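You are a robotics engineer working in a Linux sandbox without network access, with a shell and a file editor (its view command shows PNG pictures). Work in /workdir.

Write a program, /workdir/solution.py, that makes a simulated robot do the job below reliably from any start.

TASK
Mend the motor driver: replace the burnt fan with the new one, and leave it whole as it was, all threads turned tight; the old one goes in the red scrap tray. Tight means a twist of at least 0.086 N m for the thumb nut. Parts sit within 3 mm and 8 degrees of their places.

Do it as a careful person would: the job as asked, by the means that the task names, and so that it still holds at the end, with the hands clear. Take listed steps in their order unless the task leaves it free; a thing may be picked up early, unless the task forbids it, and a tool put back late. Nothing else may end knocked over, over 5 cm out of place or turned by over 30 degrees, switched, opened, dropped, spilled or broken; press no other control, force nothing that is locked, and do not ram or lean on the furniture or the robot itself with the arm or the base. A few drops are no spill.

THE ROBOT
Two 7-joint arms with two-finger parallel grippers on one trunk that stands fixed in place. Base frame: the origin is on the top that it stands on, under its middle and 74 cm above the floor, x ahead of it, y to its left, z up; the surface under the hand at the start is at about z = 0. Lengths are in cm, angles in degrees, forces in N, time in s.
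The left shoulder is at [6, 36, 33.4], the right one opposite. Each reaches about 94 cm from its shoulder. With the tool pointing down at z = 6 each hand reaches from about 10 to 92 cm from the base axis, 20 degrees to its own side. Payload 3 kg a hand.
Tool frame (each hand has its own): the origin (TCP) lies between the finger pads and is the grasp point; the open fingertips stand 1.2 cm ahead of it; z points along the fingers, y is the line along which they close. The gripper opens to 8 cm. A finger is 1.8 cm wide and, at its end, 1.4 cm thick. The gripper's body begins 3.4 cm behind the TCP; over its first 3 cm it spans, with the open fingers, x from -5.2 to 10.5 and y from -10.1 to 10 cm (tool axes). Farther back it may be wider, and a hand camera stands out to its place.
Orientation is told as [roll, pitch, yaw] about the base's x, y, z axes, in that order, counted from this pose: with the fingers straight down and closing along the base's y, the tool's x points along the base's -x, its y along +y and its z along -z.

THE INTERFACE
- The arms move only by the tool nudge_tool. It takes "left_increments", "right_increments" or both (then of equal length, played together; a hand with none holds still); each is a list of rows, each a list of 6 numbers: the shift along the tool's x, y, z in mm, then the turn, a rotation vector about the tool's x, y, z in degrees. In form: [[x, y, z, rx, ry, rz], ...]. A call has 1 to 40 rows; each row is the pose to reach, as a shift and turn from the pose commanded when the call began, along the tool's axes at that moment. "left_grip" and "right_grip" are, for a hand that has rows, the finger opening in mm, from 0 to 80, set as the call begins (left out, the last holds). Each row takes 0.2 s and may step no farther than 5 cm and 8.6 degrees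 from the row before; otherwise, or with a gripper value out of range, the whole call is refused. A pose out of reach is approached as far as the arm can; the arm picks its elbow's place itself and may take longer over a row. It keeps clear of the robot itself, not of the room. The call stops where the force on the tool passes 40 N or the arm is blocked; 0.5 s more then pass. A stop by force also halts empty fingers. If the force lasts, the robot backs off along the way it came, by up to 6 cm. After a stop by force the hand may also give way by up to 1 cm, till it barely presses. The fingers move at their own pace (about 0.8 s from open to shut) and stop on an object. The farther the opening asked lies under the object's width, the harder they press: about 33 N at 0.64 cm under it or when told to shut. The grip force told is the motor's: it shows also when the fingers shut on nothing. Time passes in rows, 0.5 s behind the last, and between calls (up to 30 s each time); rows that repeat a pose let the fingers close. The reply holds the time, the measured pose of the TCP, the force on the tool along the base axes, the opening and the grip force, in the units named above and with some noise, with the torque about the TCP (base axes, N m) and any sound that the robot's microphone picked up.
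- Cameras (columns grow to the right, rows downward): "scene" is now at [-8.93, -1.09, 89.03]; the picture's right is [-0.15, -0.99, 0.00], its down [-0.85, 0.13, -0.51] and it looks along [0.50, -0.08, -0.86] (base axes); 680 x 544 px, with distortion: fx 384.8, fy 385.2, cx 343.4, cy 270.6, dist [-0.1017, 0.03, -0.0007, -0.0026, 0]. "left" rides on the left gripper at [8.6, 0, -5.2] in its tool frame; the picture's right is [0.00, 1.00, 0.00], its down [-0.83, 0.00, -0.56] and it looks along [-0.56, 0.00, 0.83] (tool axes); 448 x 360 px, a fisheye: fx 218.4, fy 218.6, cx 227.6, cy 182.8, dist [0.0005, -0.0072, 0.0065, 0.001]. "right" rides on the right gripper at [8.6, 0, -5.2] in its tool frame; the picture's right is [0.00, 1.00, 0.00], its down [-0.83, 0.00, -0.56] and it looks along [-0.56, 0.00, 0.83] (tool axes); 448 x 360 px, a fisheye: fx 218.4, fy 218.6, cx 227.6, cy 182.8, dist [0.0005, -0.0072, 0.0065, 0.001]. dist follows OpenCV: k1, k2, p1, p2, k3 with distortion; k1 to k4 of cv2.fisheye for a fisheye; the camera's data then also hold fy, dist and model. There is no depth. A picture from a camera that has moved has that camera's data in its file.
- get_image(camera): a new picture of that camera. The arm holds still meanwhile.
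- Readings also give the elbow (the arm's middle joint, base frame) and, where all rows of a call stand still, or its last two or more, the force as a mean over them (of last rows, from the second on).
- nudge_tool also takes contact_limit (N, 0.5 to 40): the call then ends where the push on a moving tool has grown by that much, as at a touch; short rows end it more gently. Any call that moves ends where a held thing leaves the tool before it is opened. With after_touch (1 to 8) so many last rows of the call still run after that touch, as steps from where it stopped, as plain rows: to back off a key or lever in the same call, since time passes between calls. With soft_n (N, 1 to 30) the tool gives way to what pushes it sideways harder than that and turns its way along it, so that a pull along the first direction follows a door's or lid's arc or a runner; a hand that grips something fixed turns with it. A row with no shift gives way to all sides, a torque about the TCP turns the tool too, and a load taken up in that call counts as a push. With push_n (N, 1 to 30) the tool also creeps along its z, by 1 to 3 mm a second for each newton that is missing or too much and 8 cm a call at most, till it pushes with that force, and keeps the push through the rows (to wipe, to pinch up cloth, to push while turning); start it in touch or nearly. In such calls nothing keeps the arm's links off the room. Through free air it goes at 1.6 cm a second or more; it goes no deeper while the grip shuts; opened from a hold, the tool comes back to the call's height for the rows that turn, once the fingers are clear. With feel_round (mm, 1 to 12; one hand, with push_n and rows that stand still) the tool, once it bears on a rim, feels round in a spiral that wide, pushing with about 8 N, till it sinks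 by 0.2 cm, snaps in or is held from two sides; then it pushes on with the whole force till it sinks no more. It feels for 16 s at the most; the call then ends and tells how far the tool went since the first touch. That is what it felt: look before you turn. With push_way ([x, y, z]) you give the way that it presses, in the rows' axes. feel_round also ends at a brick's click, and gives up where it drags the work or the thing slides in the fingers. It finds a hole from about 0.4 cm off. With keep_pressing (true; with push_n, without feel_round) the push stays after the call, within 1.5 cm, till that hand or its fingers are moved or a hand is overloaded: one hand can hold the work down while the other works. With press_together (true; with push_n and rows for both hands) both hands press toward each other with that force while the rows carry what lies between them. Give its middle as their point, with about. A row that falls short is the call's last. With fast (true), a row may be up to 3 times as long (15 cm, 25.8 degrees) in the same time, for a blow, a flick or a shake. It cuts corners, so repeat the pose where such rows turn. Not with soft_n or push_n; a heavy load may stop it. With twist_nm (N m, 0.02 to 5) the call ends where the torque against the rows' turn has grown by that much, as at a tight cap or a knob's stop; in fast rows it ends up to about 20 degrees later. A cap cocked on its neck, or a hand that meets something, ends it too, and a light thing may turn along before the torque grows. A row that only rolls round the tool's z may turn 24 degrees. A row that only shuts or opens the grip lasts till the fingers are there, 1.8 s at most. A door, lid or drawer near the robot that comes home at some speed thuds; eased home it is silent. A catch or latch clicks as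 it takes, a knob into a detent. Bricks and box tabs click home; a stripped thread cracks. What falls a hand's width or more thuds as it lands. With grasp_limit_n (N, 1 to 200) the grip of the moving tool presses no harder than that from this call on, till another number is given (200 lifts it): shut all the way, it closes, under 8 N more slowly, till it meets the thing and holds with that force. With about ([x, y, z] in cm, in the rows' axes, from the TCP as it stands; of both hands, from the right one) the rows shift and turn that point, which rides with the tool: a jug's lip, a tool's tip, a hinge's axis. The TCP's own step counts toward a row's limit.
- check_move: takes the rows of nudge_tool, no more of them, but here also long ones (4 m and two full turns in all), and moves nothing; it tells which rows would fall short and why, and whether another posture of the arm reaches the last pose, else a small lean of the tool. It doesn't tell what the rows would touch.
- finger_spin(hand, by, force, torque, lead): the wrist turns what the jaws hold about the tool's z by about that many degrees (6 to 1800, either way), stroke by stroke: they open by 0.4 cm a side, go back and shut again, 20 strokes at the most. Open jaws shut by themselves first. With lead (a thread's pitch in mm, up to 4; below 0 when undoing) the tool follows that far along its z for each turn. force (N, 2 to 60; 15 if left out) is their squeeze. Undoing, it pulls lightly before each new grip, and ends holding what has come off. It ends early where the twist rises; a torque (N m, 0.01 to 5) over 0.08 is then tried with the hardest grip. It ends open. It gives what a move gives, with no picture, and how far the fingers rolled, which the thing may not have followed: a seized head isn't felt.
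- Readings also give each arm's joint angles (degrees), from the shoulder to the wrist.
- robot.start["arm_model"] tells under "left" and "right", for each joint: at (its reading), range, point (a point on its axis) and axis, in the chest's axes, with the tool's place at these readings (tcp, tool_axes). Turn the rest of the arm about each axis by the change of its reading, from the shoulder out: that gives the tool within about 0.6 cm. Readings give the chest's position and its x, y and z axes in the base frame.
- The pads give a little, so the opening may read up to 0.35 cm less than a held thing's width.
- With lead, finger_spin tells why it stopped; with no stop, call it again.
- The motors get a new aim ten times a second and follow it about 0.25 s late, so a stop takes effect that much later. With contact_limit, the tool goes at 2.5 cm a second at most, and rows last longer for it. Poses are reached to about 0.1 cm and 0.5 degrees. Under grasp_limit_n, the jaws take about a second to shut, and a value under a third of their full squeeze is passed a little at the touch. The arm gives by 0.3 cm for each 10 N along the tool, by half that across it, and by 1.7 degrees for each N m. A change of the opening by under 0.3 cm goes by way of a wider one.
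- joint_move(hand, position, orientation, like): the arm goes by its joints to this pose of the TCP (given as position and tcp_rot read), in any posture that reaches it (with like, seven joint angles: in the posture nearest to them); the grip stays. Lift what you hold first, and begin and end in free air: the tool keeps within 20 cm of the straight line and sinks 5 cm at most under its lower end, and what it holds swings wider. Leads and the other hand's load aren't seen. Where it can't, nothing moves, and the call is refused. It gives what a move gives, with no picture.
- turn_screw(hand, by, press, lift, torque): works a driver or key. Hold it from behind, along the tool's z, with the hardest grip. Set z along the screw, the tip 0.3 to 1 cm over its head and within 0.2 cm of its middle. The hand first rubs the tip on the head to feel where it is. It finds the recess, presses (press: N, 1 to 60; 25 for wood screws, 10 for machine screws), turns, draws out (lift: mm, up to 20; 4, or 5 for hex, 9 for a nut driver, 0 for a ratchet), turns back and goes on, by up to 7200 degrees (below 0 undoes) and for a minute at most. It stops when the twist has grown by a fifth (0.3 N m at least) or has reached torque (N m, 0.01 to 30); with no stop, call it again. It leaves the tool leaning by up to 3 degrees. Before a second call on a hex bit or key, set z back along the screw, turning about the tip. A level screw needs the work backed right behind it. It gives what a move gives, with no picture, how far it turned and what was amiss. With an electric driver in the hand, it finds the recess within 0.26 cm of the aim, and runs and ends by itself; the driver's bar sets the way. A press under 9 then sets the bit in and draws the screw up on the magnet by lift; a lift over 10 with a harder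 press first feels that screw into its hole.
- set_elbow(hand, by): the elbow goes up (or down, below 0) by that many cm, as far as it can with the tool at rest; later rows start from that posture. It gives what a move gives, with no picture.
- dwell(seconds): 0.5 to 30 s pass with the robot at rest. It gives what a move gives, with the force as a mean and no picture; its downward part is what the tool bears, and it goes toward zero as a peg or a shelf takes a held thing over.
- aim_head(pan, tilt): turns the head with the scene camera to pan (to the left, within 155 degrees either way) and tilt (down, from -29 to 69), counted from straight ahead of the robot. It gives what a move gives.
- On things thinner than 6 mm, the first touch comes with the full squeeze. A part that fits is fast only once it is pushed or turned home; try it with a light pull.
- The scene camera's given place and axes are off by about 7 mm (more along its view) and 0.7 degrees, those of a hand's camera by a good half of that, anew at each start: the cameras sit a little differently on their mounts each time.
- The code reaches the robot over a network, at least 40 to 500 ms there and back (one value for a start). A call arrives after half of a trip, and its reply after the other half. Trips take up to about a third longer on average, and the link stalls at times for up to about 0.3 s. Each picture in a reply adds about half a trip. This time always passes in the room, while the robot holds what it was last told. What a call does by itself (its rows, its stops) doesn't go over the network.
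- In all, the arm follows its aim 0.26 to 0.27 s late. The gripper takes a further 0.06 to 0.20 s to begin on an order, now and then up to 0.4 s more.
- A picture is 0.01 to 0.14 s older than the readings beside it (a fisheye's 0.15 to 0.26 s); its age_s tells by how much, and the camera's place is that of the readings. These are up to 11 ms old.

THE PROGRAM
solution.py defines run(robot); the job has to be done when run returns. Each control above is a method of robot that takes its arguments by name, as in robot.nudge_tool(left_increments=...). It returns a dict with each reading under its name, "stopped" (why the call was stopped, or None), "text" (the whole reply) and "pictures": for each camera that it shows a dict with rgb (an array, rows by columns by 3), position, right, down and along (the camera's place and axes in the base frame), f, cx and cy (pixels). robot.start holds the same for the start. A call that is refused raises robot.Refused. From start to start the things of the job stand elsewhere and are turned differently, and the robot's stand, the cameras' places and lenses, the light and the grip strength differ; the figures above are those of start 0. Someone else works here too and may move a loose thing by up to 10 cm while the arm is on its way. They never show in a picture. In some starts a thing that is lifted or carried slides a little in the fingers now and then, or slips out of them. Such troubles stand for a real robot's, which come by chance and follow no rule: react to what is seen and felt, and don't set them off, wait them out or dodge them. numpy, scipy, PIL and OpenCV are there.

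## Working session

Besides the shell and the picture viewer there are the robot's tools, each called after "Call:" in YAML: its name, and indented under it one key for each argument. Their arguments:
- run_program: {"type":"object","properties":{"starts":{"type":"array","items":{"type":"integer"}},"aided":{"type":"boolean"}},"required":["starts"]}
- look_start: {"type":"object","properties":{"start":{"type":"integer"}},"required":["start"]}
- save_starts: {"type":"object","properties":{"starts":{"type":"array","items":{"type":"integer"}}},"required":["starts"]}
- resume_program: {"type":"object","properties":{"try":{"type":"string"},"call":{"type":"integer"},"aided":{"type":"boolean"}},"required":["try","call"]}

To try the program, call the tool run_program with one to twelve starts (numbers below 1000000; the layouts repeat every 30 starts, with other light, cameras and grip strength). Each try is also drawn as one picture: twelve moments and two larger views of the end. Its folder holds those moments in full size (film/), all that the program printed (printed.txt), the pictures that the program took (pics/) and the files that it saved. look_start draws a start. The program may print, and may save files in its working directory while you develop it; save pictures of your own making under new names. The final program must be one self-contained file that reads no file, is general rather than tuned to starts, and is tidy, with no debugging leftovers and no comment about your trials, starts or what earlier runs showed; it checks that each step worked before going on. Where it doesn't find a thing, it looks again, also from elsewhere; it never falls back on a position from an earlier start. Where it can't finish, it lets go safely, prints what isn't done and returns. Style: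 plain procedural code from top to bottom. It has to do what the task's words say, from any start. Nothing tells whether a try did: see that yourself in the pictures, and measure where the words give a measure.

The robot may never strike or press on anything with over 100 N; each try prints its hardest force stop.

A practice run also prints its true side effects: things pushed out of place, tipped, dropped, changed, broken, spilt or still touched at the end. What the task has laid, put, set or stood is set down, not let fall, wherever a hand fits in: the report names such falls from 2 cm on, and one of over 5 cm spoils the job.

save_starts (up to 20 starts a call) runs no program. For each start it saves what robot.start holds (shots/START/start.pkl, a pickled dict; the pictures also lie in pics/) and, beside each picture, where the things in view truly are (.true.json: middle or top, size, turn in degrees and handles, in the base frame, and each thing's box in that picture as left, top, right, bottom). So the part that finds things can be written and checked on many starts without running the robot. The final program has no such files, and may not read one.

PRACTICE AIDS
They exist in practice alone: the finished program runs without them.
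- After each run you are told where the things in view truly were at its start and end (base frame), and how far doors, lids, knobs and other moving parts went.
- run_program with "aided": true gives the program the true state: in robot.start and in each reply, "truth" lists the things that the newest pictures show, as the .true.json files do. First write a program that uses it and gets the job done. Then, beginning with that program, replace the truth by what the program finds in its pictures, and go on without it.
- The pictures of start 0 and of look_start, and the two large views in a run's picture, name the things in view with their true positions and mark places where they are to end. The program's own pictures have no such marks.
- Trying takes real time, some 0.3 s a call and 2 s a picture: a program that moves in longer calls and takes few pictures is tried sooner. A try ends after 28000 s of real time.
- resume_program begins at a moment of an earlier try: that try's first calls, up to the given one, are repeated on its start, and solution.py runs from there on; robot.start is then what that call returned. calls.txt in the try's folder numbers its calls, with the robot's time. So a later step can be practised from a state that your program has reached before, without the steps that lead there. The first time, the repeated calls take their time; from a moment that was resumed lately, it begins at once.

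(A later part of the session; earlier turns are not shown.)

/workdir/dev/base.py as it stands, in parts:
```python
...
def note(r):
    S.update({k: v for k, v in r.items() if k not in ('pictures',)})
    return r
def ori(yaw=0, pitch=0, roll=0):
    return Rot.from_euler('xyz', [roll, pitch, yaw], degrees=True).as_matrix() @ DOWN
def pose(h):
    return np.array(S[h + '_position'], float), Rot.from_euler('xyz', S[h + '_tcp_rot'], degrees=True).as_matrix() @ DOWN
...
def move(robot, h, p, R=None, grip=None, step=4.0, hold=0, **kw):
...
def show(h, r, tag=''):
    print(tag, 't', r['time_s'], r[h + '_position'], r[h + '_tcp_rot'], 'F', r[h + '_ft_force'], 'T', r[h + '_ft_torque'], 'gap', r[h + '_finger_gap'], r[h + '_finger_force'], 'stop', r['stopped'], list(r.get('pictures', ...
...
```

Call:
run_program:
  starts: [0]
  aided: true

```text
start 0: the program crashed; ended at 5 s after 4 calls; force stops 0; side effects: none; picture: runs/003_start0/film.png
truly, at the start (base frame, cm): new fan middle [21.9, 11.7, 1.0], turned 51.0 degrees; dust filter middle [27.1, -3.7, 7.4], turned -90.0 degrees; fan guard middle [27.1, -3.7, 8.3], turned -90.0 degrees; thumb nut middle [25.1, -1.7, 9.5], turned -90.0 degrees; thumb nut middle [29.1, -5.7, 9.5], turned -90.0 degrees; burnt fan middle [26.7, -3.7, 6.0], turned -90.0 degrees; red scrap tray top [26.2, -28.9, 0.4], turned -84.0 degrees; motor driver leaflet middle [47.8, -6.3, 13.3], turned -92.0 degrees; motor driver middle [26.0, -1.2, 4.8], turned -90.0 degrees; new fan rotor middle [21.6, 12.0, 1.0], turned to -0.0 degrees (shut 0.0, open 360.0); spares tray middle [25.6, 25.4, 0.7], turned -65.0 degrees; scrap tray middle [26.2, -28.9, 1.5], turned -84.0 degrees
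truly, at the end (base frame, cm): new fan middle [21.9, 11.7, 1.0], turned 51.0 degrees; dust filter middle [27.1, -3.7, 7.4], turned -90.0 degrees; fan guard middle [27.1, -3.7, 8.3], turned -90.0 degrees; thumb nut middle [25.1, -1.7, 9.5], turned -90.0 degrees; thumb nut middle [29.1, -5.7, 9.5], turned -90.0 degrees; burnt fan middle [26.7, -3.7, 6.0], turned -90.0 degrees; red scrap tray top [26.2, -28.9, 0.4], turned -84.0 degrees; motor driver middle [26.0, -1.2, 4.8], turned -90.0 degrees; motor driver leaflet middle [47.8, -6.3, 13.3], turned -92.0 degrees; new fan rotor middle [21.6, 12.0, 1.0], turned to -0.0 degrees (shut 0.0, open 360.0); scrap tray middle [26.2, -28.9, 1.5], turned -84.0 degrees; spares tray middle [25.6, 25.4, 0.7], turned -65.0 degrees
truly, parts that move: new fan rotor turns from 0 (shut) to 360 (open) degrees: -0 at the start, -0 to -0 on the way, -0 at the end
.0, 1.4]}, {'name': 'scrap tray', 'centre': [26.2, -28.9, 1.5], 'size': [14.0, 12.5, 3.0], 'yaw': -84.0, 'tilt': 0, 'foot_top_z': [0.0, 3.0]}]
['Refused', 'start']
move->[55  8 34] t 1.0 [54.97, 8.04, 33.95] [0.0, -0.1, 0.0] F [0.7, -0.2, 0.5] T [0.04, -0.01, 0.02] gap 8.01 0.0 stop None []
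move->[27.1 -3.7 34. ] t 3.3 [27.22, -3.56, 34.07] [0.0, -0.1, 0.0] F [0.3, 0.0, -0.3] T [-0.01, -0.03, -0.02] gap 8.01 0.0 stop None []
time_s: 3.3
left_position: [27.22, -3.56, 34.07]
left_tcp_rot: [0.0, -0.1, 0.0]
left_ft_force: [0.3, 0.0, -0.3]
left_ft_torque: [-0.01, -0.03, -0.02]
left_finger_gap: 8.01
left_finger_force: 0.0
left_joint angles: [36.5, -19.0, 23.6, 136.0, 8.5, 61.8, 55.0]
left_elbow: [1.6, 35.1, 65.74]
right_position: [52.51, -37.69, 35.94]
right_tcp_rot: [-0.2, 0.1, 0.1]
right_ft_force: [0.4, 1.1, -0.1]
right_ft_torque: [0.03, -0.01, -0.01]
right_finger_gap: 8.0
right_finger_force: 0.1
right_joint angles: [-3.7, -15.3, 1.5, 131.2, 0.3, 64.1, -2.4]
right_elbow: [5.83, -35.88, 66.07]
left joints allow a turn about the tool's z of: [270.0, -100.0]
chest position: [0.02, 0.0, 33.39]
chest axes: [[1.0, 0.0, 0.0], [0.0, 1.0, 0.0], [0.0, 0.0, 1.0]]
head pan, tilt: [-8.8, 59.4]
dict_keys(['stopped', 'text', 'time_s', 'left_position', 'left_tcp_rot', 'left_ft_force', 'left_ft_torque', 'left_finger_gap', 'left_finger_force', 'left_joint angles', 'left_elbow', 'right_position', 'right_tcp_rot', 'right_ft_force', 'right_ft_torque', 'right_finger_gap', 'right_finger_force', 'right_joint angles', 'right_elbow', "left joints allow a turn about the tool's z of", 'chest position', 'chest axes', 'head pan, tilt', 'truth', 'pictures'])
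move->[27.1 -3.7 20. ] t 4.7 [27.07, -3.84, 20.23] [0.1, 0.0, 0.0] F [0.7, 0.9, 0.3] T [-0.01, 0.0, 0.0] gap 8.01 0.0 stop None []
Traceback (most recent call last):
  File "solution.py", line 43, in run
    r=note(robot.get_image(camera=h)); show(h,r,'img')
                                       ~~~~^^^^^^^^^^^
  File "solution.py", line 28, in show
    print(tag, 't', r['time_s'], r[h + '_position'], r[h + '_tcp_rot'], 'F', r[h + '_ft_force'], 'T', r[h + '_ft_torque'], 'gap', r[h + '_finger_gap'], r[h + '_finger_force'], 'stop', r['stopped'], list(r.get('pictures', {})))
                    ~^^^^^^^^^^
KeyError: 'time_s'
```

```bash
cd /workdir; sed -i 's/r=note(robot.get_image(camera=h)); show(h,r,.img.)/r=robot.get_image(camera=h); print(r["text"], r.keys()); show(h,note(robot.dwell(seconds=0.5)),"dwell")/' solution.py; cat runs/003_start0/calls.txt; ls runs/003_start0
```

```text
1 1.0 s nudge_tool
2 3.3 s nudge_tool
3 4.7 s nudge_tool
4 4.7 s get_image
calls.txt
film
film.png
pics
printed.txt
solution.py
```

Call:
run_program:
  starts: [0]
  aided: true

```text
start 0: the program ran to its end; ended at 43 s after 39 calls; force stops 0; side effects: none; picture: runs/004_start0/film.png
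truly, at the start (base frame, cm): new fan middle [21.9, 11.7, 1.0], turned 51.0 degrees; dust filter middle [27.1, -3.7, 7.4], turned -90.0 degrees; fan guard middle [27.1, -3.7, 8.3], turned -90.0 degrees; thumb nut middle [25.1, -1.7, 9.5], turned -90.0 degrees; thumb nut middle [29.1, -5.7, 9.5], turned -90.0 degrees; burnt fan middle [26.7, -3.7, 6.0], turned -90.0 degrees; red scrap tray top [26.2, -28.9, 0.4], turned -84.0 degrees; motor driver leaflet middle [47.8, -6.3, 13.3], turned -92.0 degrees; motor driver middle [26.0, -1.2, 4.8], turned -90.0 degrees; new fan rotor middle [21.6, 12.0, 1.0], turned to -0.0 degrees (shut 0.0, open 360.0); spares tray middle [25.6, 25.4, 0.7], turned -65.0 degrees; scrap tray middle [26.2, -28.9, 1.5], turned -84.0 degrees
truly, at the end (base frame, cm): new fan middle [21.9, 11.7, 1.0], turned 51.0 degrees; dust filter middle [27.1, -3.7, 7.4], turned -90.0 degrees; fan guard middle [27.1, -3.7, 8.3], turned -90.0 degrees; thumb nut middle [25.1, -1.7, 9.5], turned -90.0 degrees; thumb nut middle [29.1, -5.7, 9.5], turned -90.0 degrees; burnt fan middle [26.7, -3.7, 6.0], turned -90.0 degrees; red scrap tray top [26.2, -28.9, 0.4], turned -84.0 degrees; motor driver leaflet middle [47.8, -6.3, 13.3], turned -92.0 degrees; motor driver middle [26.0, -1.2, 4.8], turned -90.0 degrees; spares tray middle [25.6, 25.4, 0.7], turned -65.0 degrees; new fan rotor middle [21.6, 12.0, 1.0], turned to -0.0 degrees (shut 0.0, open 360.0); scrap tray middle [26.2, -28.9, 1.5], turned -84.0 degrees
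truly, parts that move: new fan rotor turns from 0 (shut) to 360 (open) degrees: -0 at the start, -0 to -0 on the way, -0 at the end
[30.  -3.7 14. ] t 10.5 [30.14, -3.73, 13.87] [0.0, 0.1, -0.1] F [0.1, -0.4, 0.1] T [-0.07, 0.01, -0.03] gap 8.01 0.0 stop None []
taken dict_keys(['stopped', 'text', 'taken', 'truth', 'pictures'])
dwell t 11.7 [30.12, -3.73, 13.85] [0.0, 0.1, -0.1] F [0.7, -0.3, 1.1] T [0.01, 0.02, -0.02] gap 8.01 0.0 stop None []
move->[27.1 -3.7 13. ] t 13.4 [27.11, -3.64, 12.88] [0.0, 0.1, -45.0] F [0.2, 0.9, -1.2] T [0.02, 0.0, 0.03] gap 8.01 0.1 stop None []
taken dict_keys(['stopped', 'text', 'taken', 'truth', 'pictures'])
dwell t 14.6 [27.1, -3.68, 12.92] [0.0, 0.1, -44.8] F [-0.2, 0.0, -0.5] T [-0.01, 0.01, -0.02] gap 8.01 0.0 stop None []
move->[27.1 -3.7 13. ] t 16.3 [27.06, -3.78, 13.0] [-0.2, 0.0, -90.4] F [-0.5, 0.5, 0.2] T [-0.01, -0.02, -0.02] gap 8.01 0.0 stop None []
taken dict_keys(['stopped', 'text', 'taken', 'truth', 'pictures'])
dwell t 17.4 [27.06, -3.78, 13.0] [-0.2, 0.0, -90.2] F [0.3, 0.0, 0.1] T [0.03, -0.01, 0.03] gap 8.01 0.1 stop None []
move->[27.1 -3.7 13. ] t 21.4 [27.06, -3.69, 13.03] [-0.1, -0.2, 40.1] F [1.1, -0.1, 1.1] T [-0.04, 0.0, -0.01] gap 8.01 0.0 stop None []
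taken dict_keys(['stopped', 'text', 'taken', 'truth', 'pictures'])
dwell t 22.6 [27.08, -3.69, 13.04] [-0.1, -0.2, 39.9] F [-0.2, -0.3, -0.2] T [-0.01, 0.0, 0.0] gap 8.01 0.0 stop None []
taken
move->[21.6 12.  14. ] t 24.6 [21.31, 12.08, 14.06] [-0.2, 0.3, 0.1] F [-0.6, -0.8, 0.5] T [0.04, -0.02, 0.01] gap 8.01 0.1 stop None []
move->[21.6 12.   9. ] t 25.9 [21.81, 11.97, 8.99] [0.0, -0.1, 0.1] F [0.2, -0.5, -0.7] T [-0.02, -0.03, -0.02] gap 8.01 0.0 stop None []
move->[21.6 12.   9. ] t 27.5 [21.72, 12.01, 8.92] [-0.1, -0.1, -39.3] F [-0.4, -0.5, -0.3] T [-0.01, 0.03, 0.03] gap 8.01 0.2 stop None []
move->[27 12 20] t 29.2 [26.89, 12.11, 19.93] [0.3, 0.1, 0.3] F [0.5, 0.8, -0.1] T [0.03, 0.01, 0.01] gap 8.01 0.1 stop None []
move->[ 30 -37  36] t 31.1 [29.91, -37.26, 35.99] [-0.1, -0.1, 0.0] F [-0.8, 0.2, 0.1] T [0.01, -0.01, 0.03] gap 8.0 0.1 stop None []
move->[ 30 -12  30] t 34.1 [29.93, -11.7, 29.81] [-0.1, -29.7, 90.2] F [0.6, -0.2, 0.3] T [-0.02, 0.0, 0.01] gap 8.0 0.1 stop None []
move->[27 12 20] t 37.1 [27.06, 11.82, 20.08] [0.0, 0.0, -90.2] F [0.7, -0.2, -0.9] T [0.02, -0.01, 0.03] gap 8.01 0.0 stop None []
move->[27 25 30] t 40.3 [26.92, 25.04, 30.03] [-0.3, -0.1, 0.4] F [0.4, 0.0, 0.2] T [0.0, -0.01, -0.03] gap 8.01 0.0 stop None []
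move->[32 -8 25] t 43.2 [31.98, -7.93, 25.21] [0.0, -30.0, -0.2] F [0.5, 1.0, 0.0] T [0.03, -0.01, 0.01] gap 8.0 0.1 stop None []
```

```bash
cd /workdir; ls runs/004_start0/pics runs/004_start0/film; cat > dev/mont.py <<'EOF'
import sys, cv2, numpy as np
# usage: mont.py out cols scale [crop x0,y0,x1,y1|-] files...
out,cols,sc,crop=sys.argv[1],int(sys.argv[2]),float(sys.argv[3]),sys.argv[4]
ims=[]
for f in sys.argv[5:]:
    im=cv2.imread(f)
    if crop!='-':
        x0,y0,x1,y1=map(int,crop.split(',')); im=im[y0:y1,x0:x1]
    im=cv2.resize(im,None,fx=sc,fy=sc,interpolation=cv2.INTER_CUBIC if sc>=1 else cv2.INTER_AREA)
    if ims: im=cv2.resize(im,ims[0].shape[1::-1])
    p=f.split('/'); lab=(p[-3][:3]+'/' if len(p)>2 else '')+p[-1][:-4]
    cv2.putText(im,lab,(4,16),0,0.5,(0,255,255),1); ims.append(im)
while len(ims)%cols: ims.append(ims[0]*0)
cv2.imwrite(out,np.vstack([np.hstack(ims[i:i+cols]) for i in range(0,len(ims),cols)]))
EOF
python3 dev/mont.py /tmp/a.png 2 1.8 - $(ls runs/004_start0/pics/*left.png | sed -n 2,7p)
```

```text
runs/004_start0/film:
00_0s.png
01_6s.png
02_12s.png
03_12s.png
04_17s.png
05_23s.png
06_28s.png
07_34s.png
08_37s.png
09_37s.png
10_43s.png
11_43s.png

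runs/004_start0/pics:
000_left.json
000_left.png
000_right.json
000_right.png
000_scene.json
000_scene.png
004_left.json
004_left.png
008_left.json
008_left.png
011_left.json
011_left.png
014_left.json
014_left.png
018_left.json
018_left.png
021_left.json
021_left.png
025_left.json
025_left.png
029_left.json
029_left.png
031_left.json
031_left.png
033_left.json
033_left.png
039_right.json
039_right.png
041_right.json
041_right.png
042_scene.json
042_scene.png
046_right.json
046_right.png
```

View /tmp/a.png

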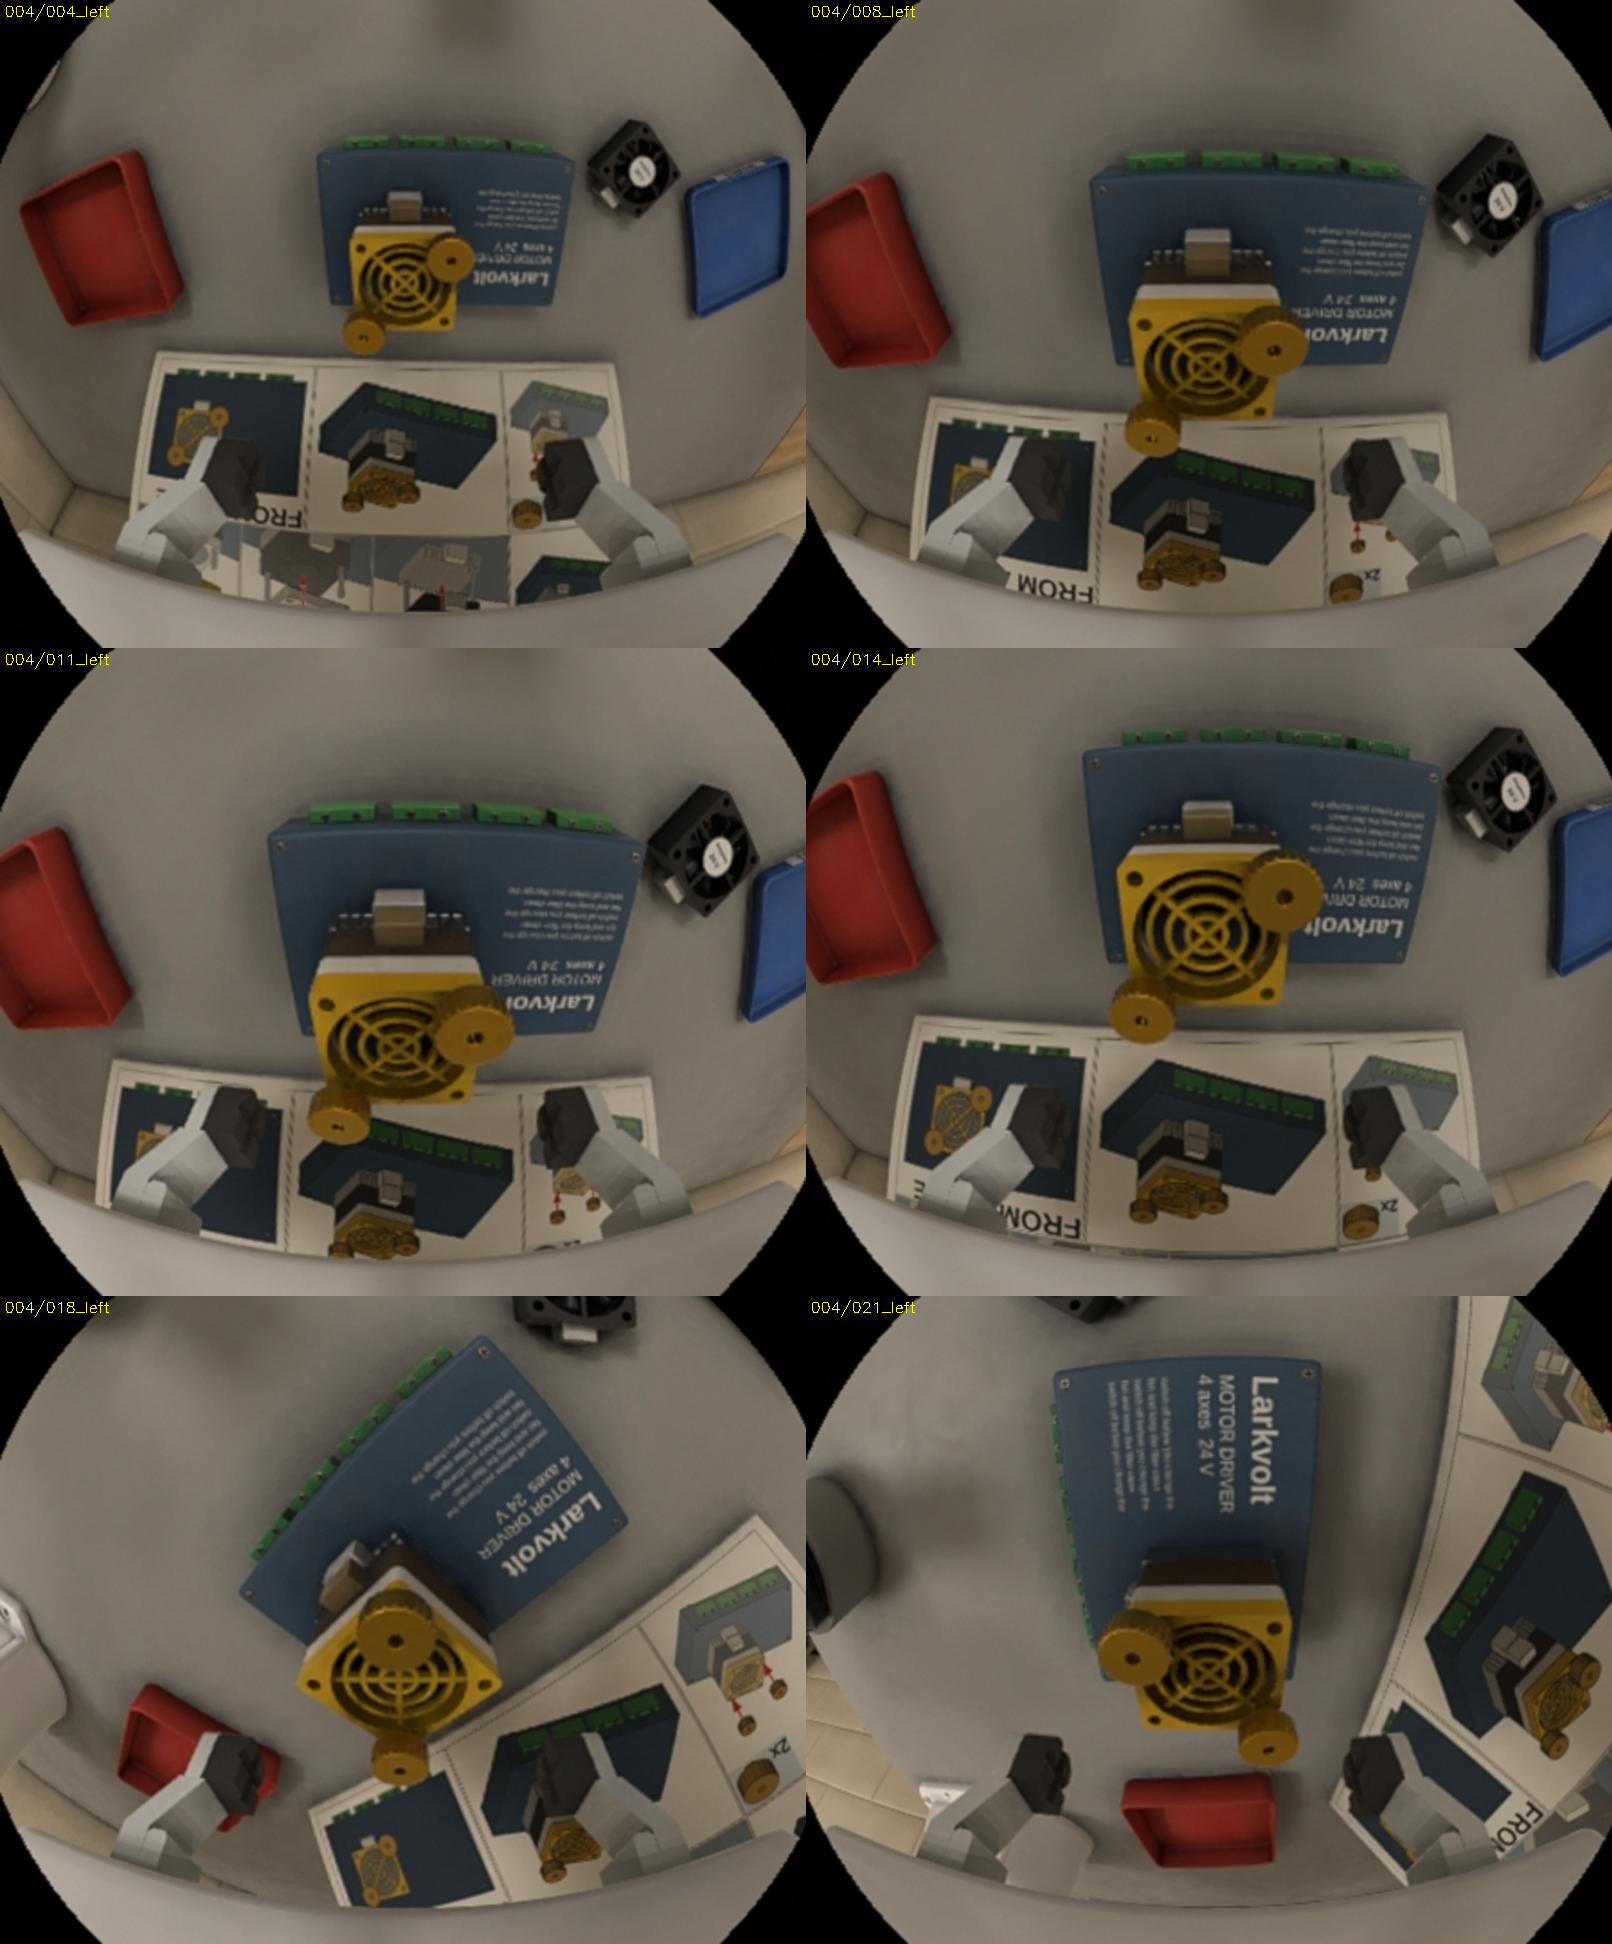

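```bash
cd /workdir; P=runs/004_start0/pics; python3 dev/mont.py /tmp/a.png 2 1.7 - $P/031_left.png $P/033_left.png $P/039_right.png $P/041_right.png $P/046_right.png $P/042_scene.png
```

```text
(no output)
```

View /tmp/a.png

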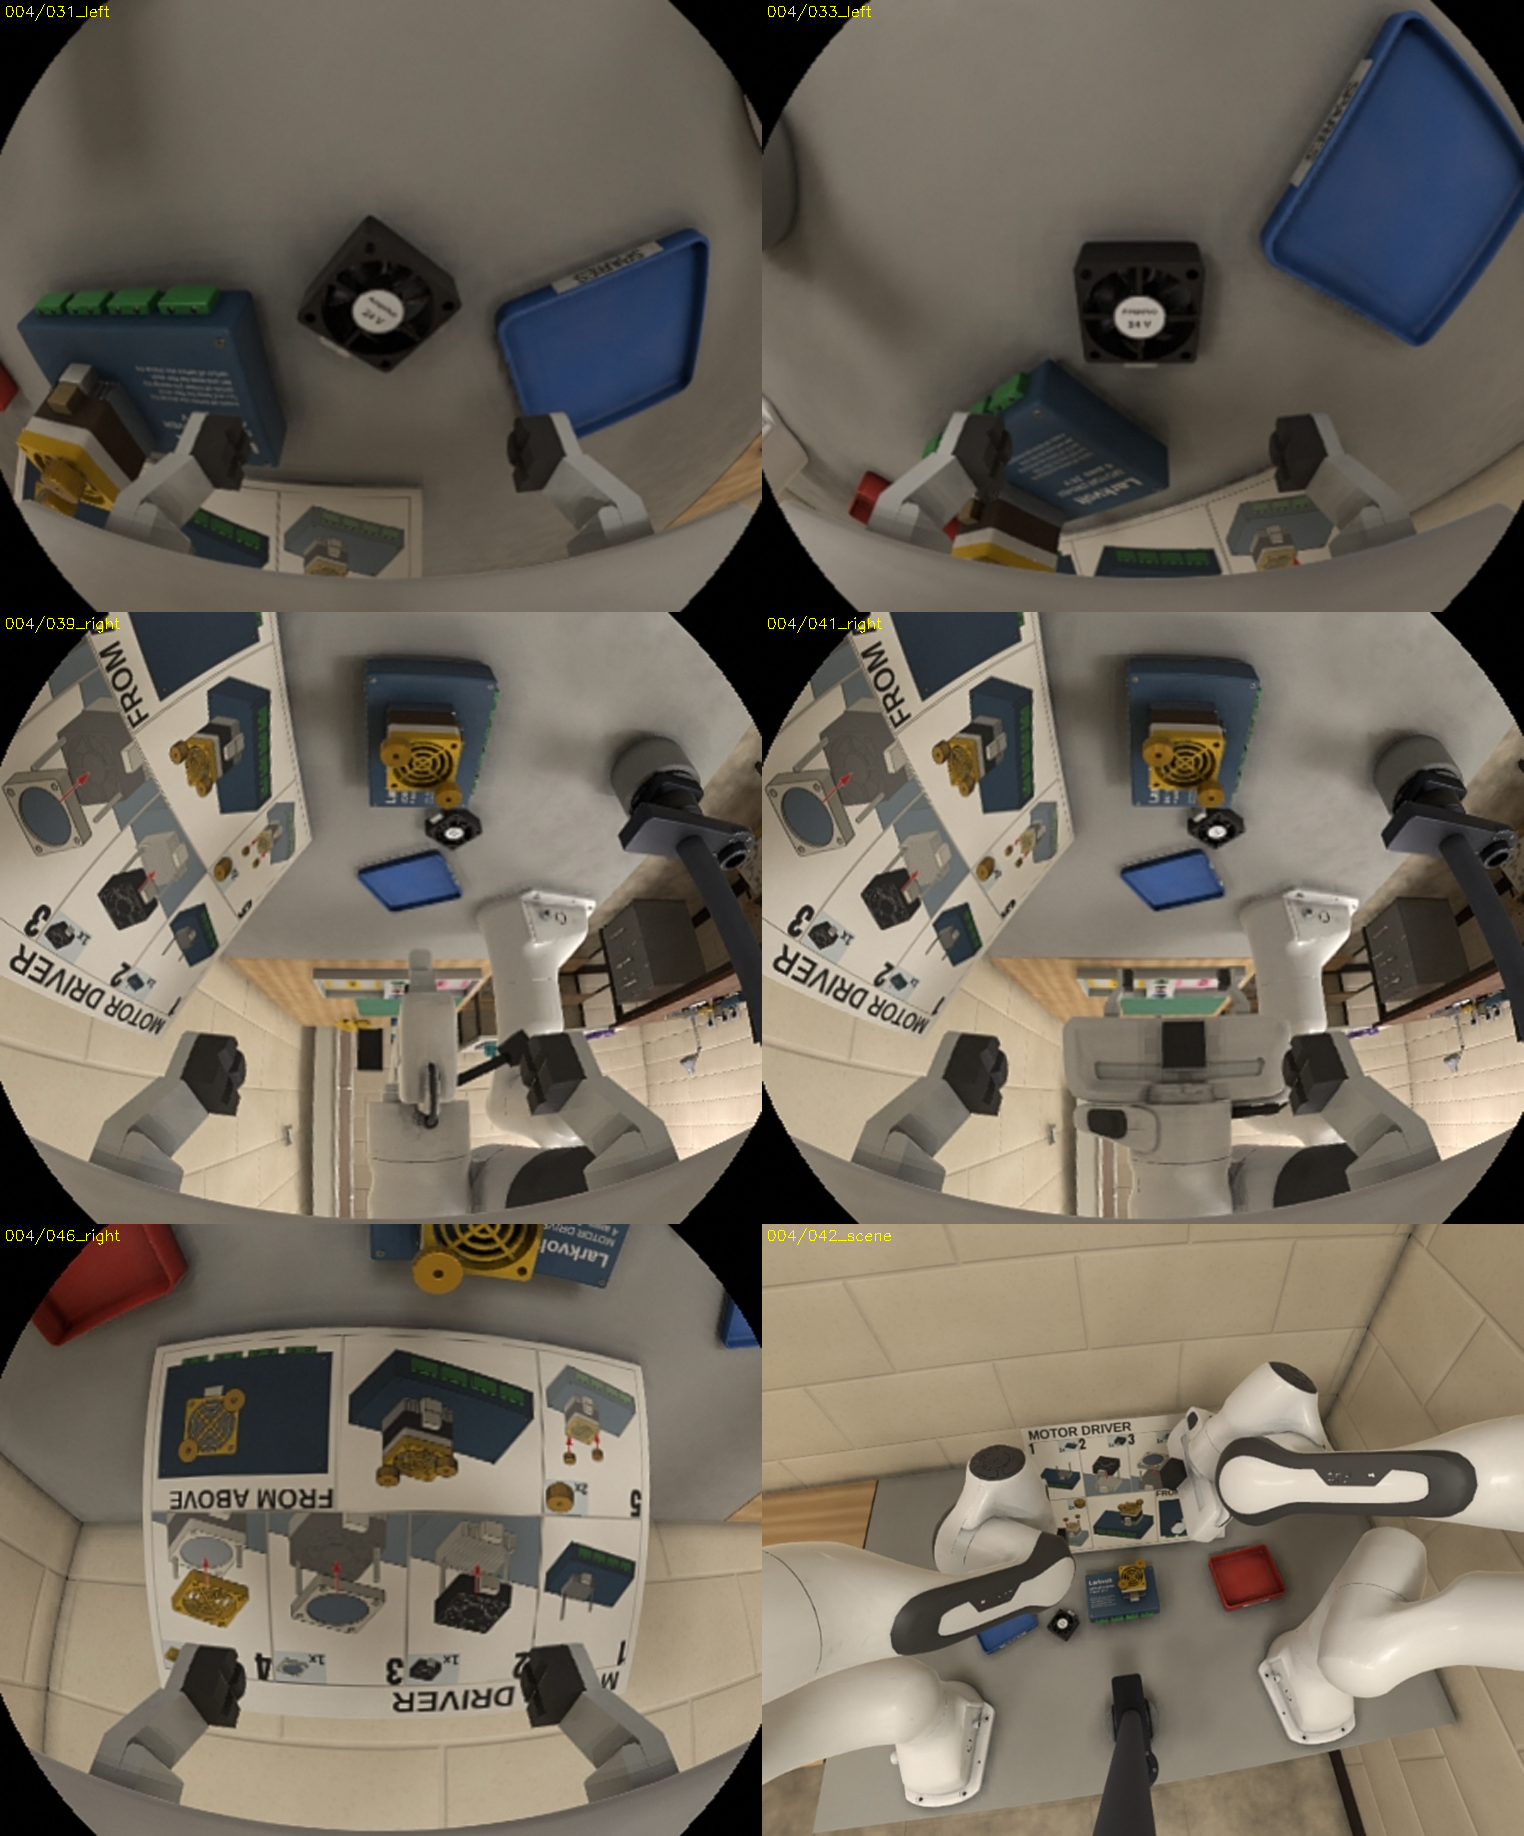

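View /workdir/runs/004_start0/film.png

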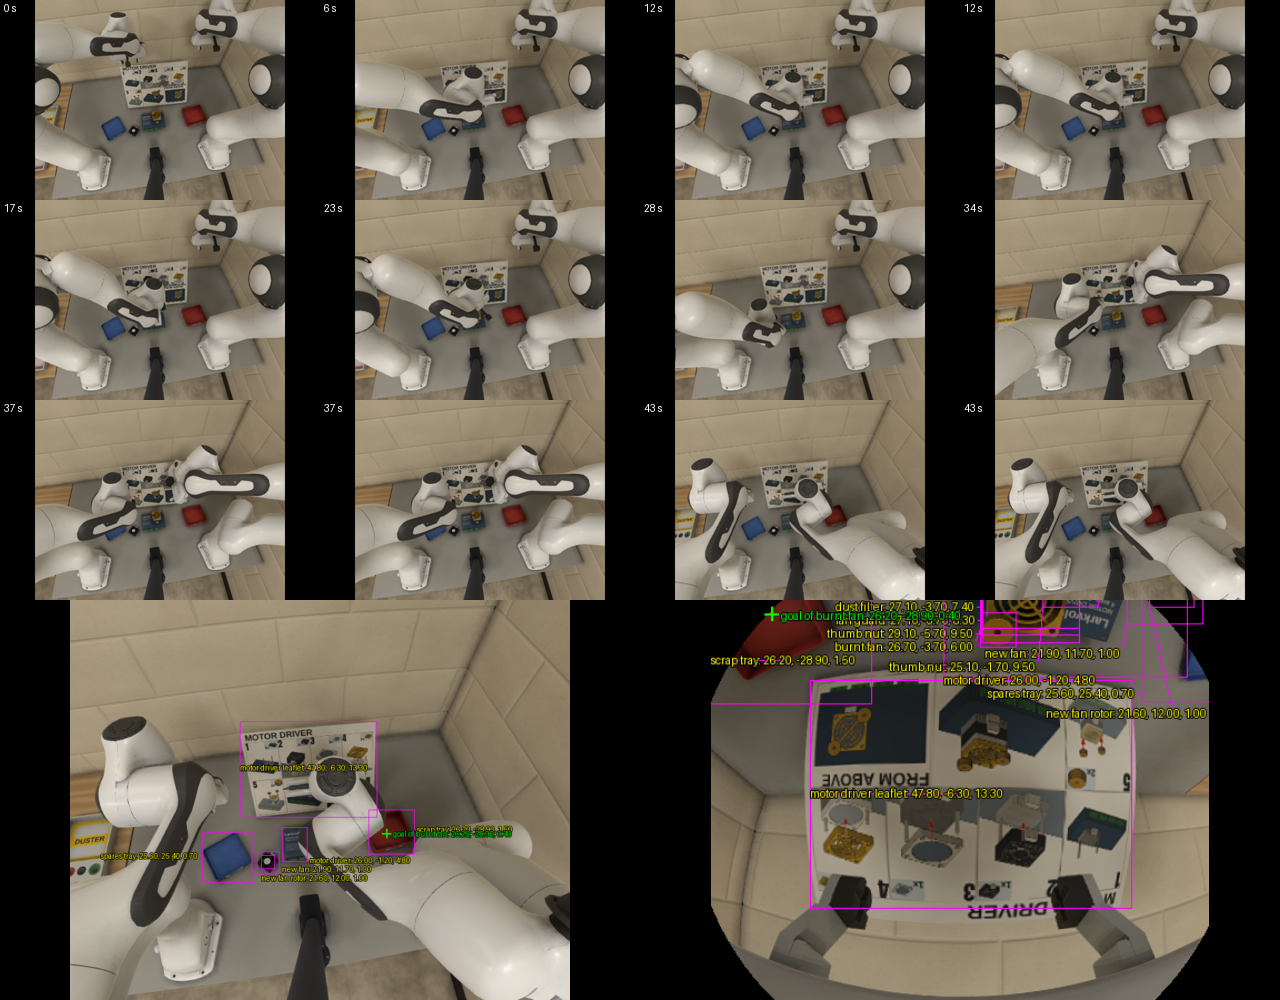

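```bash
cd /workdir; cat >> dev/base.py <<'EOF'
def exact(robot, h, p, R=None, grip=None, tol=0.02, n=5):
    if R is None: R = pose(h)[1]
    r = move(robot, h, p, R, grip, hold=1)
    for i in range(n):
        p0, R0 = pose(h)
        if np.linalg.norm(p0 - p) < tol and np.linalg.norm(Rot.from_matrix(R0.T @ R).as_rotvec(degrees=True)) < 0.2: break
        r = move(robot, h, p, R, hold=1)
    return r
def grip(robot, h, g, **kw):
    r = note(robot.nudge_tool(**{h + '_increments': [[0] * 6] * 2, h + '_grip': g}, **kw)); show(h, r, 'grip %s' % g); return r
def extra(r):
    return ' / '.join(l for l in r['text'].split('\n') if not l.startswith(('left_', 'right_', 'chest', 'head', 'time_s')))
def pic(robot, c):
    r = robot.get_image(camera=c)
    print('   pic', [(t['name'], t.get('centre'), t.get('yaw'), t.get('tilt')) for t in r.get('truth', []) if 'tray' not in t['name'] and 'motor' not in t['name'] and 'rotor' not in t['name']])
    return r
EOF
cat dev/base.py > solution.py; cat >> solution.py <<'EOF'
def run(robot):
    note(robot.start)
    h='left'
    move(robot,h,[55,8,34])
    r=move(robot,h,[25.1,-1.7,34])
    exact(robot,h,[25.1,-1.7,14],ori(0),grip=32)
    pic(robot,h)
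    exact(robot,h,[25.1,-1.7,10.25],ori(0))
    pic(robot,h)
    for i in range(4):
        r=note(robot.finger_spin(hand=h,by=-720,lead=-0.7,force=30)); show(h,r,'spin'); print(extra(r))
        pic(robot,h)
        if r['left_finger_gap']<2.2: break
    move(robot,h,pose(h)[0]+[0,0,3])
    pic(robot,h)
EOF
```

```text
(no output)
```

Call:
run_program:
  starts: [0]
  aided: true

```text
start 0: the program ran to its end; ended at 208 s after 26 calls; force stops 0; side effects: driver nut is still touched; picture: runs/005_start0/film.png
truly, at the start (base frame, cm): new fan middle [21.9, 11.7, 1.0], turned 51.0 degrees; dust filter middle [27.1, -3.7, 7.4], turned -90.0 degrees; fan guard middle [27.1, -3.7, 8.3], turned -90.0 degrees; thumb nut middle [25.1, -1.7, 9.5], turned -90.0 degrees; thumb nut middle [29.1, -5.7, 9.5], turned -90.0 degrees; burnt fan middle [26.7, -3.7, 6.0], turned -90.0 degrees; red scrap tray top [26.2, -28.9, 0.4], turned -84.0 degrees; motor driver leaflet middle [47.8, -6.3, 13.3], turned -92.0 degrees; motor driver middle [26.0, -1.2, 4.8], turned -90.0 degrees; new fan rotor middle [21.6, 12.0, 1.0], turned to -0.0 degrees (shut 0.0, open 360.0); spares tray middle [25.6, 25.4, 0.7], turned -65.0 degrees; scrap tray middle [26.2, -28.9, 1.5], turned -84.0 degrees
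truly, at the end (base frame, cm): new fan middle [21.9, 11.7, 1.0], turned 51.0 degrees; dust filter middle [27.0, -3.7, 7.4], turned -91.0 degrees; fan guard middle [27.0, -3.7, 8.3], turned -91.0 degrees; thumb nut middle [24.8, -1.6, 13.5], turned 118.0 degrees; thumb nut middle [29.0, -5.7, 9.5], turned -91.0 degrees; burnt fan middle [26.6, -3.7, 6.0], turned -91.0 degrees; red scrap tray top [26.2, -28.9, 0.4], turned -84.0 degrees; motor driver middle [25.9, -1.2, 4.8], turned -91.0 degrees; new fan rotor middle [21.6, 12.0, 1.0], turned to -0.0 degrees (shut 0.0, open 360.0); motor driver leaflet middle [47.8, -6.3, 13.3], turned -92.0 degrees; spares tray middle [25.6, 25.4, 0.7], turned -65.0 degrees; scrap tray middle [26.2, -28.9, 1.5], turned -84.0 degrees
truly, parts that move: new fan rotor turns from 0 (shut) to 360 (open) degrees: -0 at the start, -0 to -0 on the way, -0 at the end
top None []
   pic [('new fan', [21.9, 11.7, 1.0], 51.0, 0), ('dust filter', [27.1, -3.7, 7.4], -90.0, 0), ('fan guard', [27.1, -3.7, 8.3], -90.0, 0), ('thumb nut', [25.1, -1.7, 9.5], -90.0, 0), ('thumb nut', [29.1, -5.7, 9.5], -90.0, 0), ('burnt fan', [26.7, -3.7, 6.0], -90.0, 0)]
spin t 73.9 [25.05, -1.66, 10.35] [0.5, -0.5, 0.6] F [0.1, -0.2, -0.3] T [0.01, -0.01, -0.02] gap 3.13 0.0 stop None []
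fingers rolled: -720.0 / strokes: 5
   pic [('new fan', [21.9, 11.7, 1.0], 51.0, 0), ('dust filter', [27.0, -3.7, 7.4], -90.0, 0), ('fan guard', [27.0, -3.7, 8.3], -90.0, 0), ('thumb nut', [25.1, -1.7, 9.6], -89.0, 0), ('thumb nut', [29.0, -5.7, 9.5], -90.0, 0), ('burnt fan', [26.6, -3.7, 6.0], -90.0, 0)]
spin t 132.5 [25.04, -1.67, 10.53] [0.9, -1.0, 0.9] F [0.7, -0.2, 0.7] T [0.04, 0.02, 0.01] gap 3.13 0.0 stop None []
fingers rolled: -720.0 / strokes: 5
   pic [('new fan', [21.9, 11.7, 1.0], 51.0, 0), ('dust filter', [27.0, -3.7, 7.4], -90.0, 0), ('fan guard', [27.0, -3.7, 8.3], -90.0, 0), ('thumb nut', [25.0, -1.7, 9.8], -90.0, 0), ('thumb nut', [29.0, -5.7, 9.5], -90.0, 0), ('burnt fan', [26.6, -3.7, 6.0], -91.0, 0)]
spin t 190.2 [24.98, -1.69, 10.65] [1.4, -1.3, 0.9] F [0.6, 0.7, 0.4] T [0.0, 0.01, -0.01] gap 3.13 0.0 stop None []
fingers rolled: -720.0 / strokes: 5
   pic [('new fan', [21.9, 11.7, 1.0], 51.0, 0), ('dust filter', [27.0, -3.7, 7.4], -91.0, 0), ('fan guard', [27.0, -3.7, 8.3], -91.0, 0), ('thumb nut', [25.0, -1.6, 9.9], -92.0, 0), ('thumb nut', [29.0, -5.7, 9.5], -91.0, 0), ('burnt fan', [26.6, -3.7, 6.0], -91.0, 0)]
spin t 207.1 [25.01, -1.65, 11.11] [0.6, -1.9, 30.9] F [-0.1, 0.3, -0.7] T [-0.03, 0.01, 0.04] gap 1.95 33.0 stop it has come off its thread and is still held []
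fingers rolled: -210.0 / strokes: 2 / stopped: it has come off its thread and is still held
   pic [('new fan', [21.9, 11.7, 1.0], 51.0, 0), ('dust filter', [27.0, -3.7, 7.4], -91.0, 0), ('fan guard', [27.0, -3.7, 8.3], -91.0, 0), ('thumb nut', [25.0, -1.6, 10.4], 118.0, 4), ('thumb nut', [29.0, -5.7, 9.5], -91.0, 0), ('burnt fan', [26.6, -3.7, 6.0], -91.0, 0)]
move->[25.01 -1.65 14.11] t 207.9 [24.84, -1.6, 14.25] [0.5, -1.9, 31.0] F [0.1, 0.1, -0.8] T [-0.01, -0.01, -0.03] gap 1.95 32.6 stop None []
   pic [('new fan', [21.9, 11.7, 1.0], 51.0, 0), ('dust filter', [27.0, -3.7, 7.4], -91.0, 0), ('fan guard', [27.0, -3.7, 8.3], -91.0, 0), ('thumb nut', [24.8, -1.6, 13.5], 118.0, 4), ('thumb nut', [29.0, -5.7, 9.5], -91.0, 0), ('burnt fan', [26.6, -3.7, 6.0], -91.0, 0)]
```

```bash
cd /workdir; R=$(ls -d runs/* | tail -1); cat $R/printed.txt; cat $R/calls.txt | tr '\n' ';'; ls $R/pics/*.png
```

```text
move->[55  8 34] t 1.0 [55.06, 8.02, 34.0] [0.0, -0.1, 0.0] F [0.7, -0.2, 0.5] T [0.04, -0.01, 0.02] gap 8.01 0.0 stop None []
move->[25.1 -1.7 34. ] t 3.2 [25.13, -1.52, 34.08] [0.0, -0.2, 0.1] F [0.0, -0.8, -0.4] T [0.01, 0.02, -0.02] gap 8.01 0.0 stop None []
move->[25.1 -1.7 14. ] t 5.1 [24.71, -1.83, 14.05] [0.1, 0.0, 0.0] F [-0.2, 0.2, -0.5] T [-0.01, 0.02, -0.02] gap 3.21 0.1 stop None []
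move->[25.1 -1.7 14. ] t 6.1 [25.12, -1.82, 13.95] [0.1, 0.0, 0.0] F [-0.3, 0.1, -0.9] T [0.01, -0.01, -0.03] gap 3.21 0.1 stop None []
move->[25.1 -1.7 14. ] t 7.1 [25.13, -1.64, 14.01] [-0.4, 0.1, 0.0] F [0.0, -0.3, -0.2] T [0.02, 0.01, 0.05] gap 3.21 0.1 stop None []
move->[25.1 -1.7 14. ] t 8.0 [25.25, -1.66, 13.98] [0.1, 0.0, 0.0] F [-1.2, 0.3, 0.5] T [0.0, -0.01, 0.01] gap 3.21 0.0 stop None []
move->[25.1 -1.7 14. ] t 9.0 [25.13, -1.76, 13.98] [0.1, 0.0, 0.0] F [0.6, 0.5, -0.5] T [0.02, 0.04, 0.03] gap 3.21 0.0 stop None []
move->[25.1 -1.7 14. ] t 10.0 [25.01, -1.73, 13.98] [0.1, 0.0, 0.0] F [-0.1, 0.1, 0.1] T [0.02, -0.02, 0.01] gap 3.21 0.0 stop None []
   pic [('new fan', [21.9, 11.7, 1.0], 51.0, 0), ('dust filter', [27.1, -3.7, 7.4], -90.0, 0), ('fan guard', [27.1, -3.7, 8.3], -90.0, 0), ('thumb nut', [25.1, -1.7, 9.5], -90.0, 0), ('thumb nut', [29.1, -5.7, 9.5], -90.0, 0), ('burnt fan', [26.7, -3.7, 6.0], -90.0, 0)]
move->[25.1  -1.7  10.25] t 11.0 [25.08, -1.76, 10.26] [0.1, 0.0, 0.0] F [-0.2, -1.1, -0.9] T [-0.01, -0.03, 0.02] gap 3.21 0.0 stop None []
move->[25.1  -1.7  10.25] t 12.0 [25.05, -1.69, 10.21] [-0.4, 0.1, 0.0] F [-0.2, -0.8, 0.8] T [0.0, -0.01, 0.0] gap 3.21 0.1 stop None []
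move->[25.1  -1.7  10.25] t 13.0 [25.23, -1.66, 10.24] [0.1, 0.0, 0.0] F [-0.1, 0.5, 0.9] T [0.02, -0.02, -0.03] gap 3.21 0.0 stop None []
move->[25.1  -1.7  10.25] t 14.0 [25.0, -1.71, 10.35] [0.1, 0.0, 0.0] F [-0.7, 0.3, 0.2] T [-0.02, -0.03, 0.02] gap 3.21 0.1 stop None []
move->[25.1  -1.7  10.25] t 14.9 [25.16, -1.74, 10.26] [0.1, 0.0, 0.0] F [-1.1, 0.5, 0.0] T [0.02, -0.02, 0.01] gap 3.21 0.1 stop None []
move->[25.1  -1.7  10.25] t 15.9 [25.07, -1.63, 10.26] [0.1, 0.0, 0.0] F [0.0, -0.8, -0.8] T [0.01, -0.01, 0.0] gap 3.21 0.1 stop None []
   pic [('new fan', [21.9, 11.7, 1.0], 51.0, 0), ('dust filter', [27.1, -3.7, 7.4], -90.0, 0), ('fan guard', [27.1, -3.7, 8.3], -90.0, 0), ('thumb nut', [25.1, -1.7, 9.5], -90.0, 0), ('thumb nut', [29.1, -5.7, 9.5], -90.0, 0), ('burnt fan', [26.7, -3.7, 6.0], -90.0, 0)]
spin t 73.9 [25.05, -1.66, 10.35] [0.5, -0.5, 0.6] F [0.1, -0.2, -0.3] T [0.01, -0.01, -0.02] gap 3.13 0.0 stop None []
fingers rolled: -720.0 / strokes: 5
   pic [('new fan', [21.9, 11.7, 1.0], 51.0, 0), ('dust filter', [27.0, -3.7, 7.4], -90.0, 0), ('fan guard', [27.0, -3.7, 8.3], -90.0, 0), ('thumb nut', [25.1, -1.7, 9.6], -89.0, 0), ('thumb nut', [29.0, -5.7, 9.5], -90.0, 0), ('burnt fan', [26.6, -3.7, 6.0], -90.0, 0)]
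spin t 132.5 [25.04, -1.67, 10.53] [0.9, -1.0, 0.9] F [0.7, -0.2, 0.7] T [0.04, 0.02, 0.01] gap 3.13 0.0 stop None []
fingers rolled: -720.0 / strokes: 5
   pic [('new fan', [21.9, 11.7, 1.0], 51.0, 0), ('dust filter', [27.0, -3.7, 7.4], -90.0, 0), ('fan guard', [27.0, -3.7, 8.3], -90.0, 0), ('thumb nut', [25.0, -1.7, 9.8], -90.0, 0), ('thumb nut', [29.0, -5.7, 9.5], -90.0, 0), ('burnt fan', [26.6, -3.7, 6.0], -91.0, 0)]
spin t 190.2 [24.98, -1.69, 10.65] [1.4, -1.3, 0.9] F [0.6, 0.7, 0.4] T [0.0, 0.01, -0.01] gap 3.13 0.0 stop None []
fingers rolled: -720.0 / strokes: 5
   pic [('new fan', [21.9, 11.7, 1.0], 51.0, 0), ('dust filter', [27.0, -3.7, 7.4], -91.0, 0), ('fan guard', [27.0, -3.7, 8.3], -91.0, 0), ('thumb nut', [25.0, -1.6, 9.9], -92.0, 0), ('thumb nut', [29.0, -5.7, 9.5], -91.0, 0), ('burnt fan', [26.6, -3.7, 6.0], -91.0, 0)]
spin t 207.1 [25.01, -1.65, 11.11] [0.6, -1.9, 30.9] F [-0.1, 0.3, -0.7] T [-0.03, 0.01, 0.04] gap 1.95 33.0 stop it has come off its thread and is still held []
fingers rolled: -210.0 / strokes: 2 / stopped: it has come off its thread and is still held
   pic [('new fan', [21.9, 11.7, 1.0], 51.0, 0), ('dust filter', [27.0, -3.7, 7.4], -91.0, 0), ('fan guard', [27.0, -3.7, 8.3], -91.0, 0), ('thumb nut', [25.0, -1.6, 10.4], 118.0, 4), ('thumb nut', [29.0, -5.7, 9.5], -91.0, 0), ('burnt fan', [26.6, -3.7, 6.0], -91.0, 0)]
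move->[25.01 -1.65 14.11] t 207.9 [24.84, -1.6, 14.25] [0.5, -1.9, 31.0] F [0.1, 0.1, -0.8] T [-0.01, -0.01, -0.03] gap 1.95 32.6 stop None []
   pic [('new fan', [21.9, 11.7, 1.0], 51.0, 0), ('dust filter', [27.0, -3.7, 7.4], -91.0, 0), ('fan guard', [27.0, -3.7, 8.3], -91.0, 0), ('thumb nut', [24.8, -1.6, 13.5], 118.0, 4), ('thumb nut', [29.0, -5.7, 9.5], -91.0, 0), ('burnt fan', [26.6, -3.7, 6.0], -91.0, 0)]
1 1.0 s nudge_tool;2 3.2 s nudge_tool;3 5.1 s nudge_tool;4 6.1 s nudge_tool;5 7.1 s nudge_tool;6 8.0 s nudge_tool;7 9.0 s nudge_tool;8 10.0 s nudge_tool;9 10.0 s get_image;10 11.0 s nudge_tool;11 12.0 s nudge_tool;12 13.0 s nudge_tool;13 14.0 s nudge_tool;14 14.9 s nudge_tool;15 15.9 s nudge_tool;16 15.9 s get_image;17 73.9 s finger_spin;18 73.9 s get_image;19 132.5 s finger_spin;20 132.5 s get_image;21 190.2 s finger_spin;22 190.2 s get_image;23 207.1 s finger_spin;24 207.1 s get_image;25 207.9 s nudge_tool;26 208.0 s get_image;runs/005_start0/pics/000_left.png
runs/005_start0/pics/000_right.png
runs/005_start0/pics/000_scene.png
runs/005_start0/pics/010_left.png
runs/005_start0/pics/018_left.png
runs/005_start0/pics/021_left.png
runs/005_start0/pics/024_left.png
runs/005_start0/pics/027_left.png
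runs/005_start0/pics/030_left.png
runs/005_start0/pics/032_left.png
```

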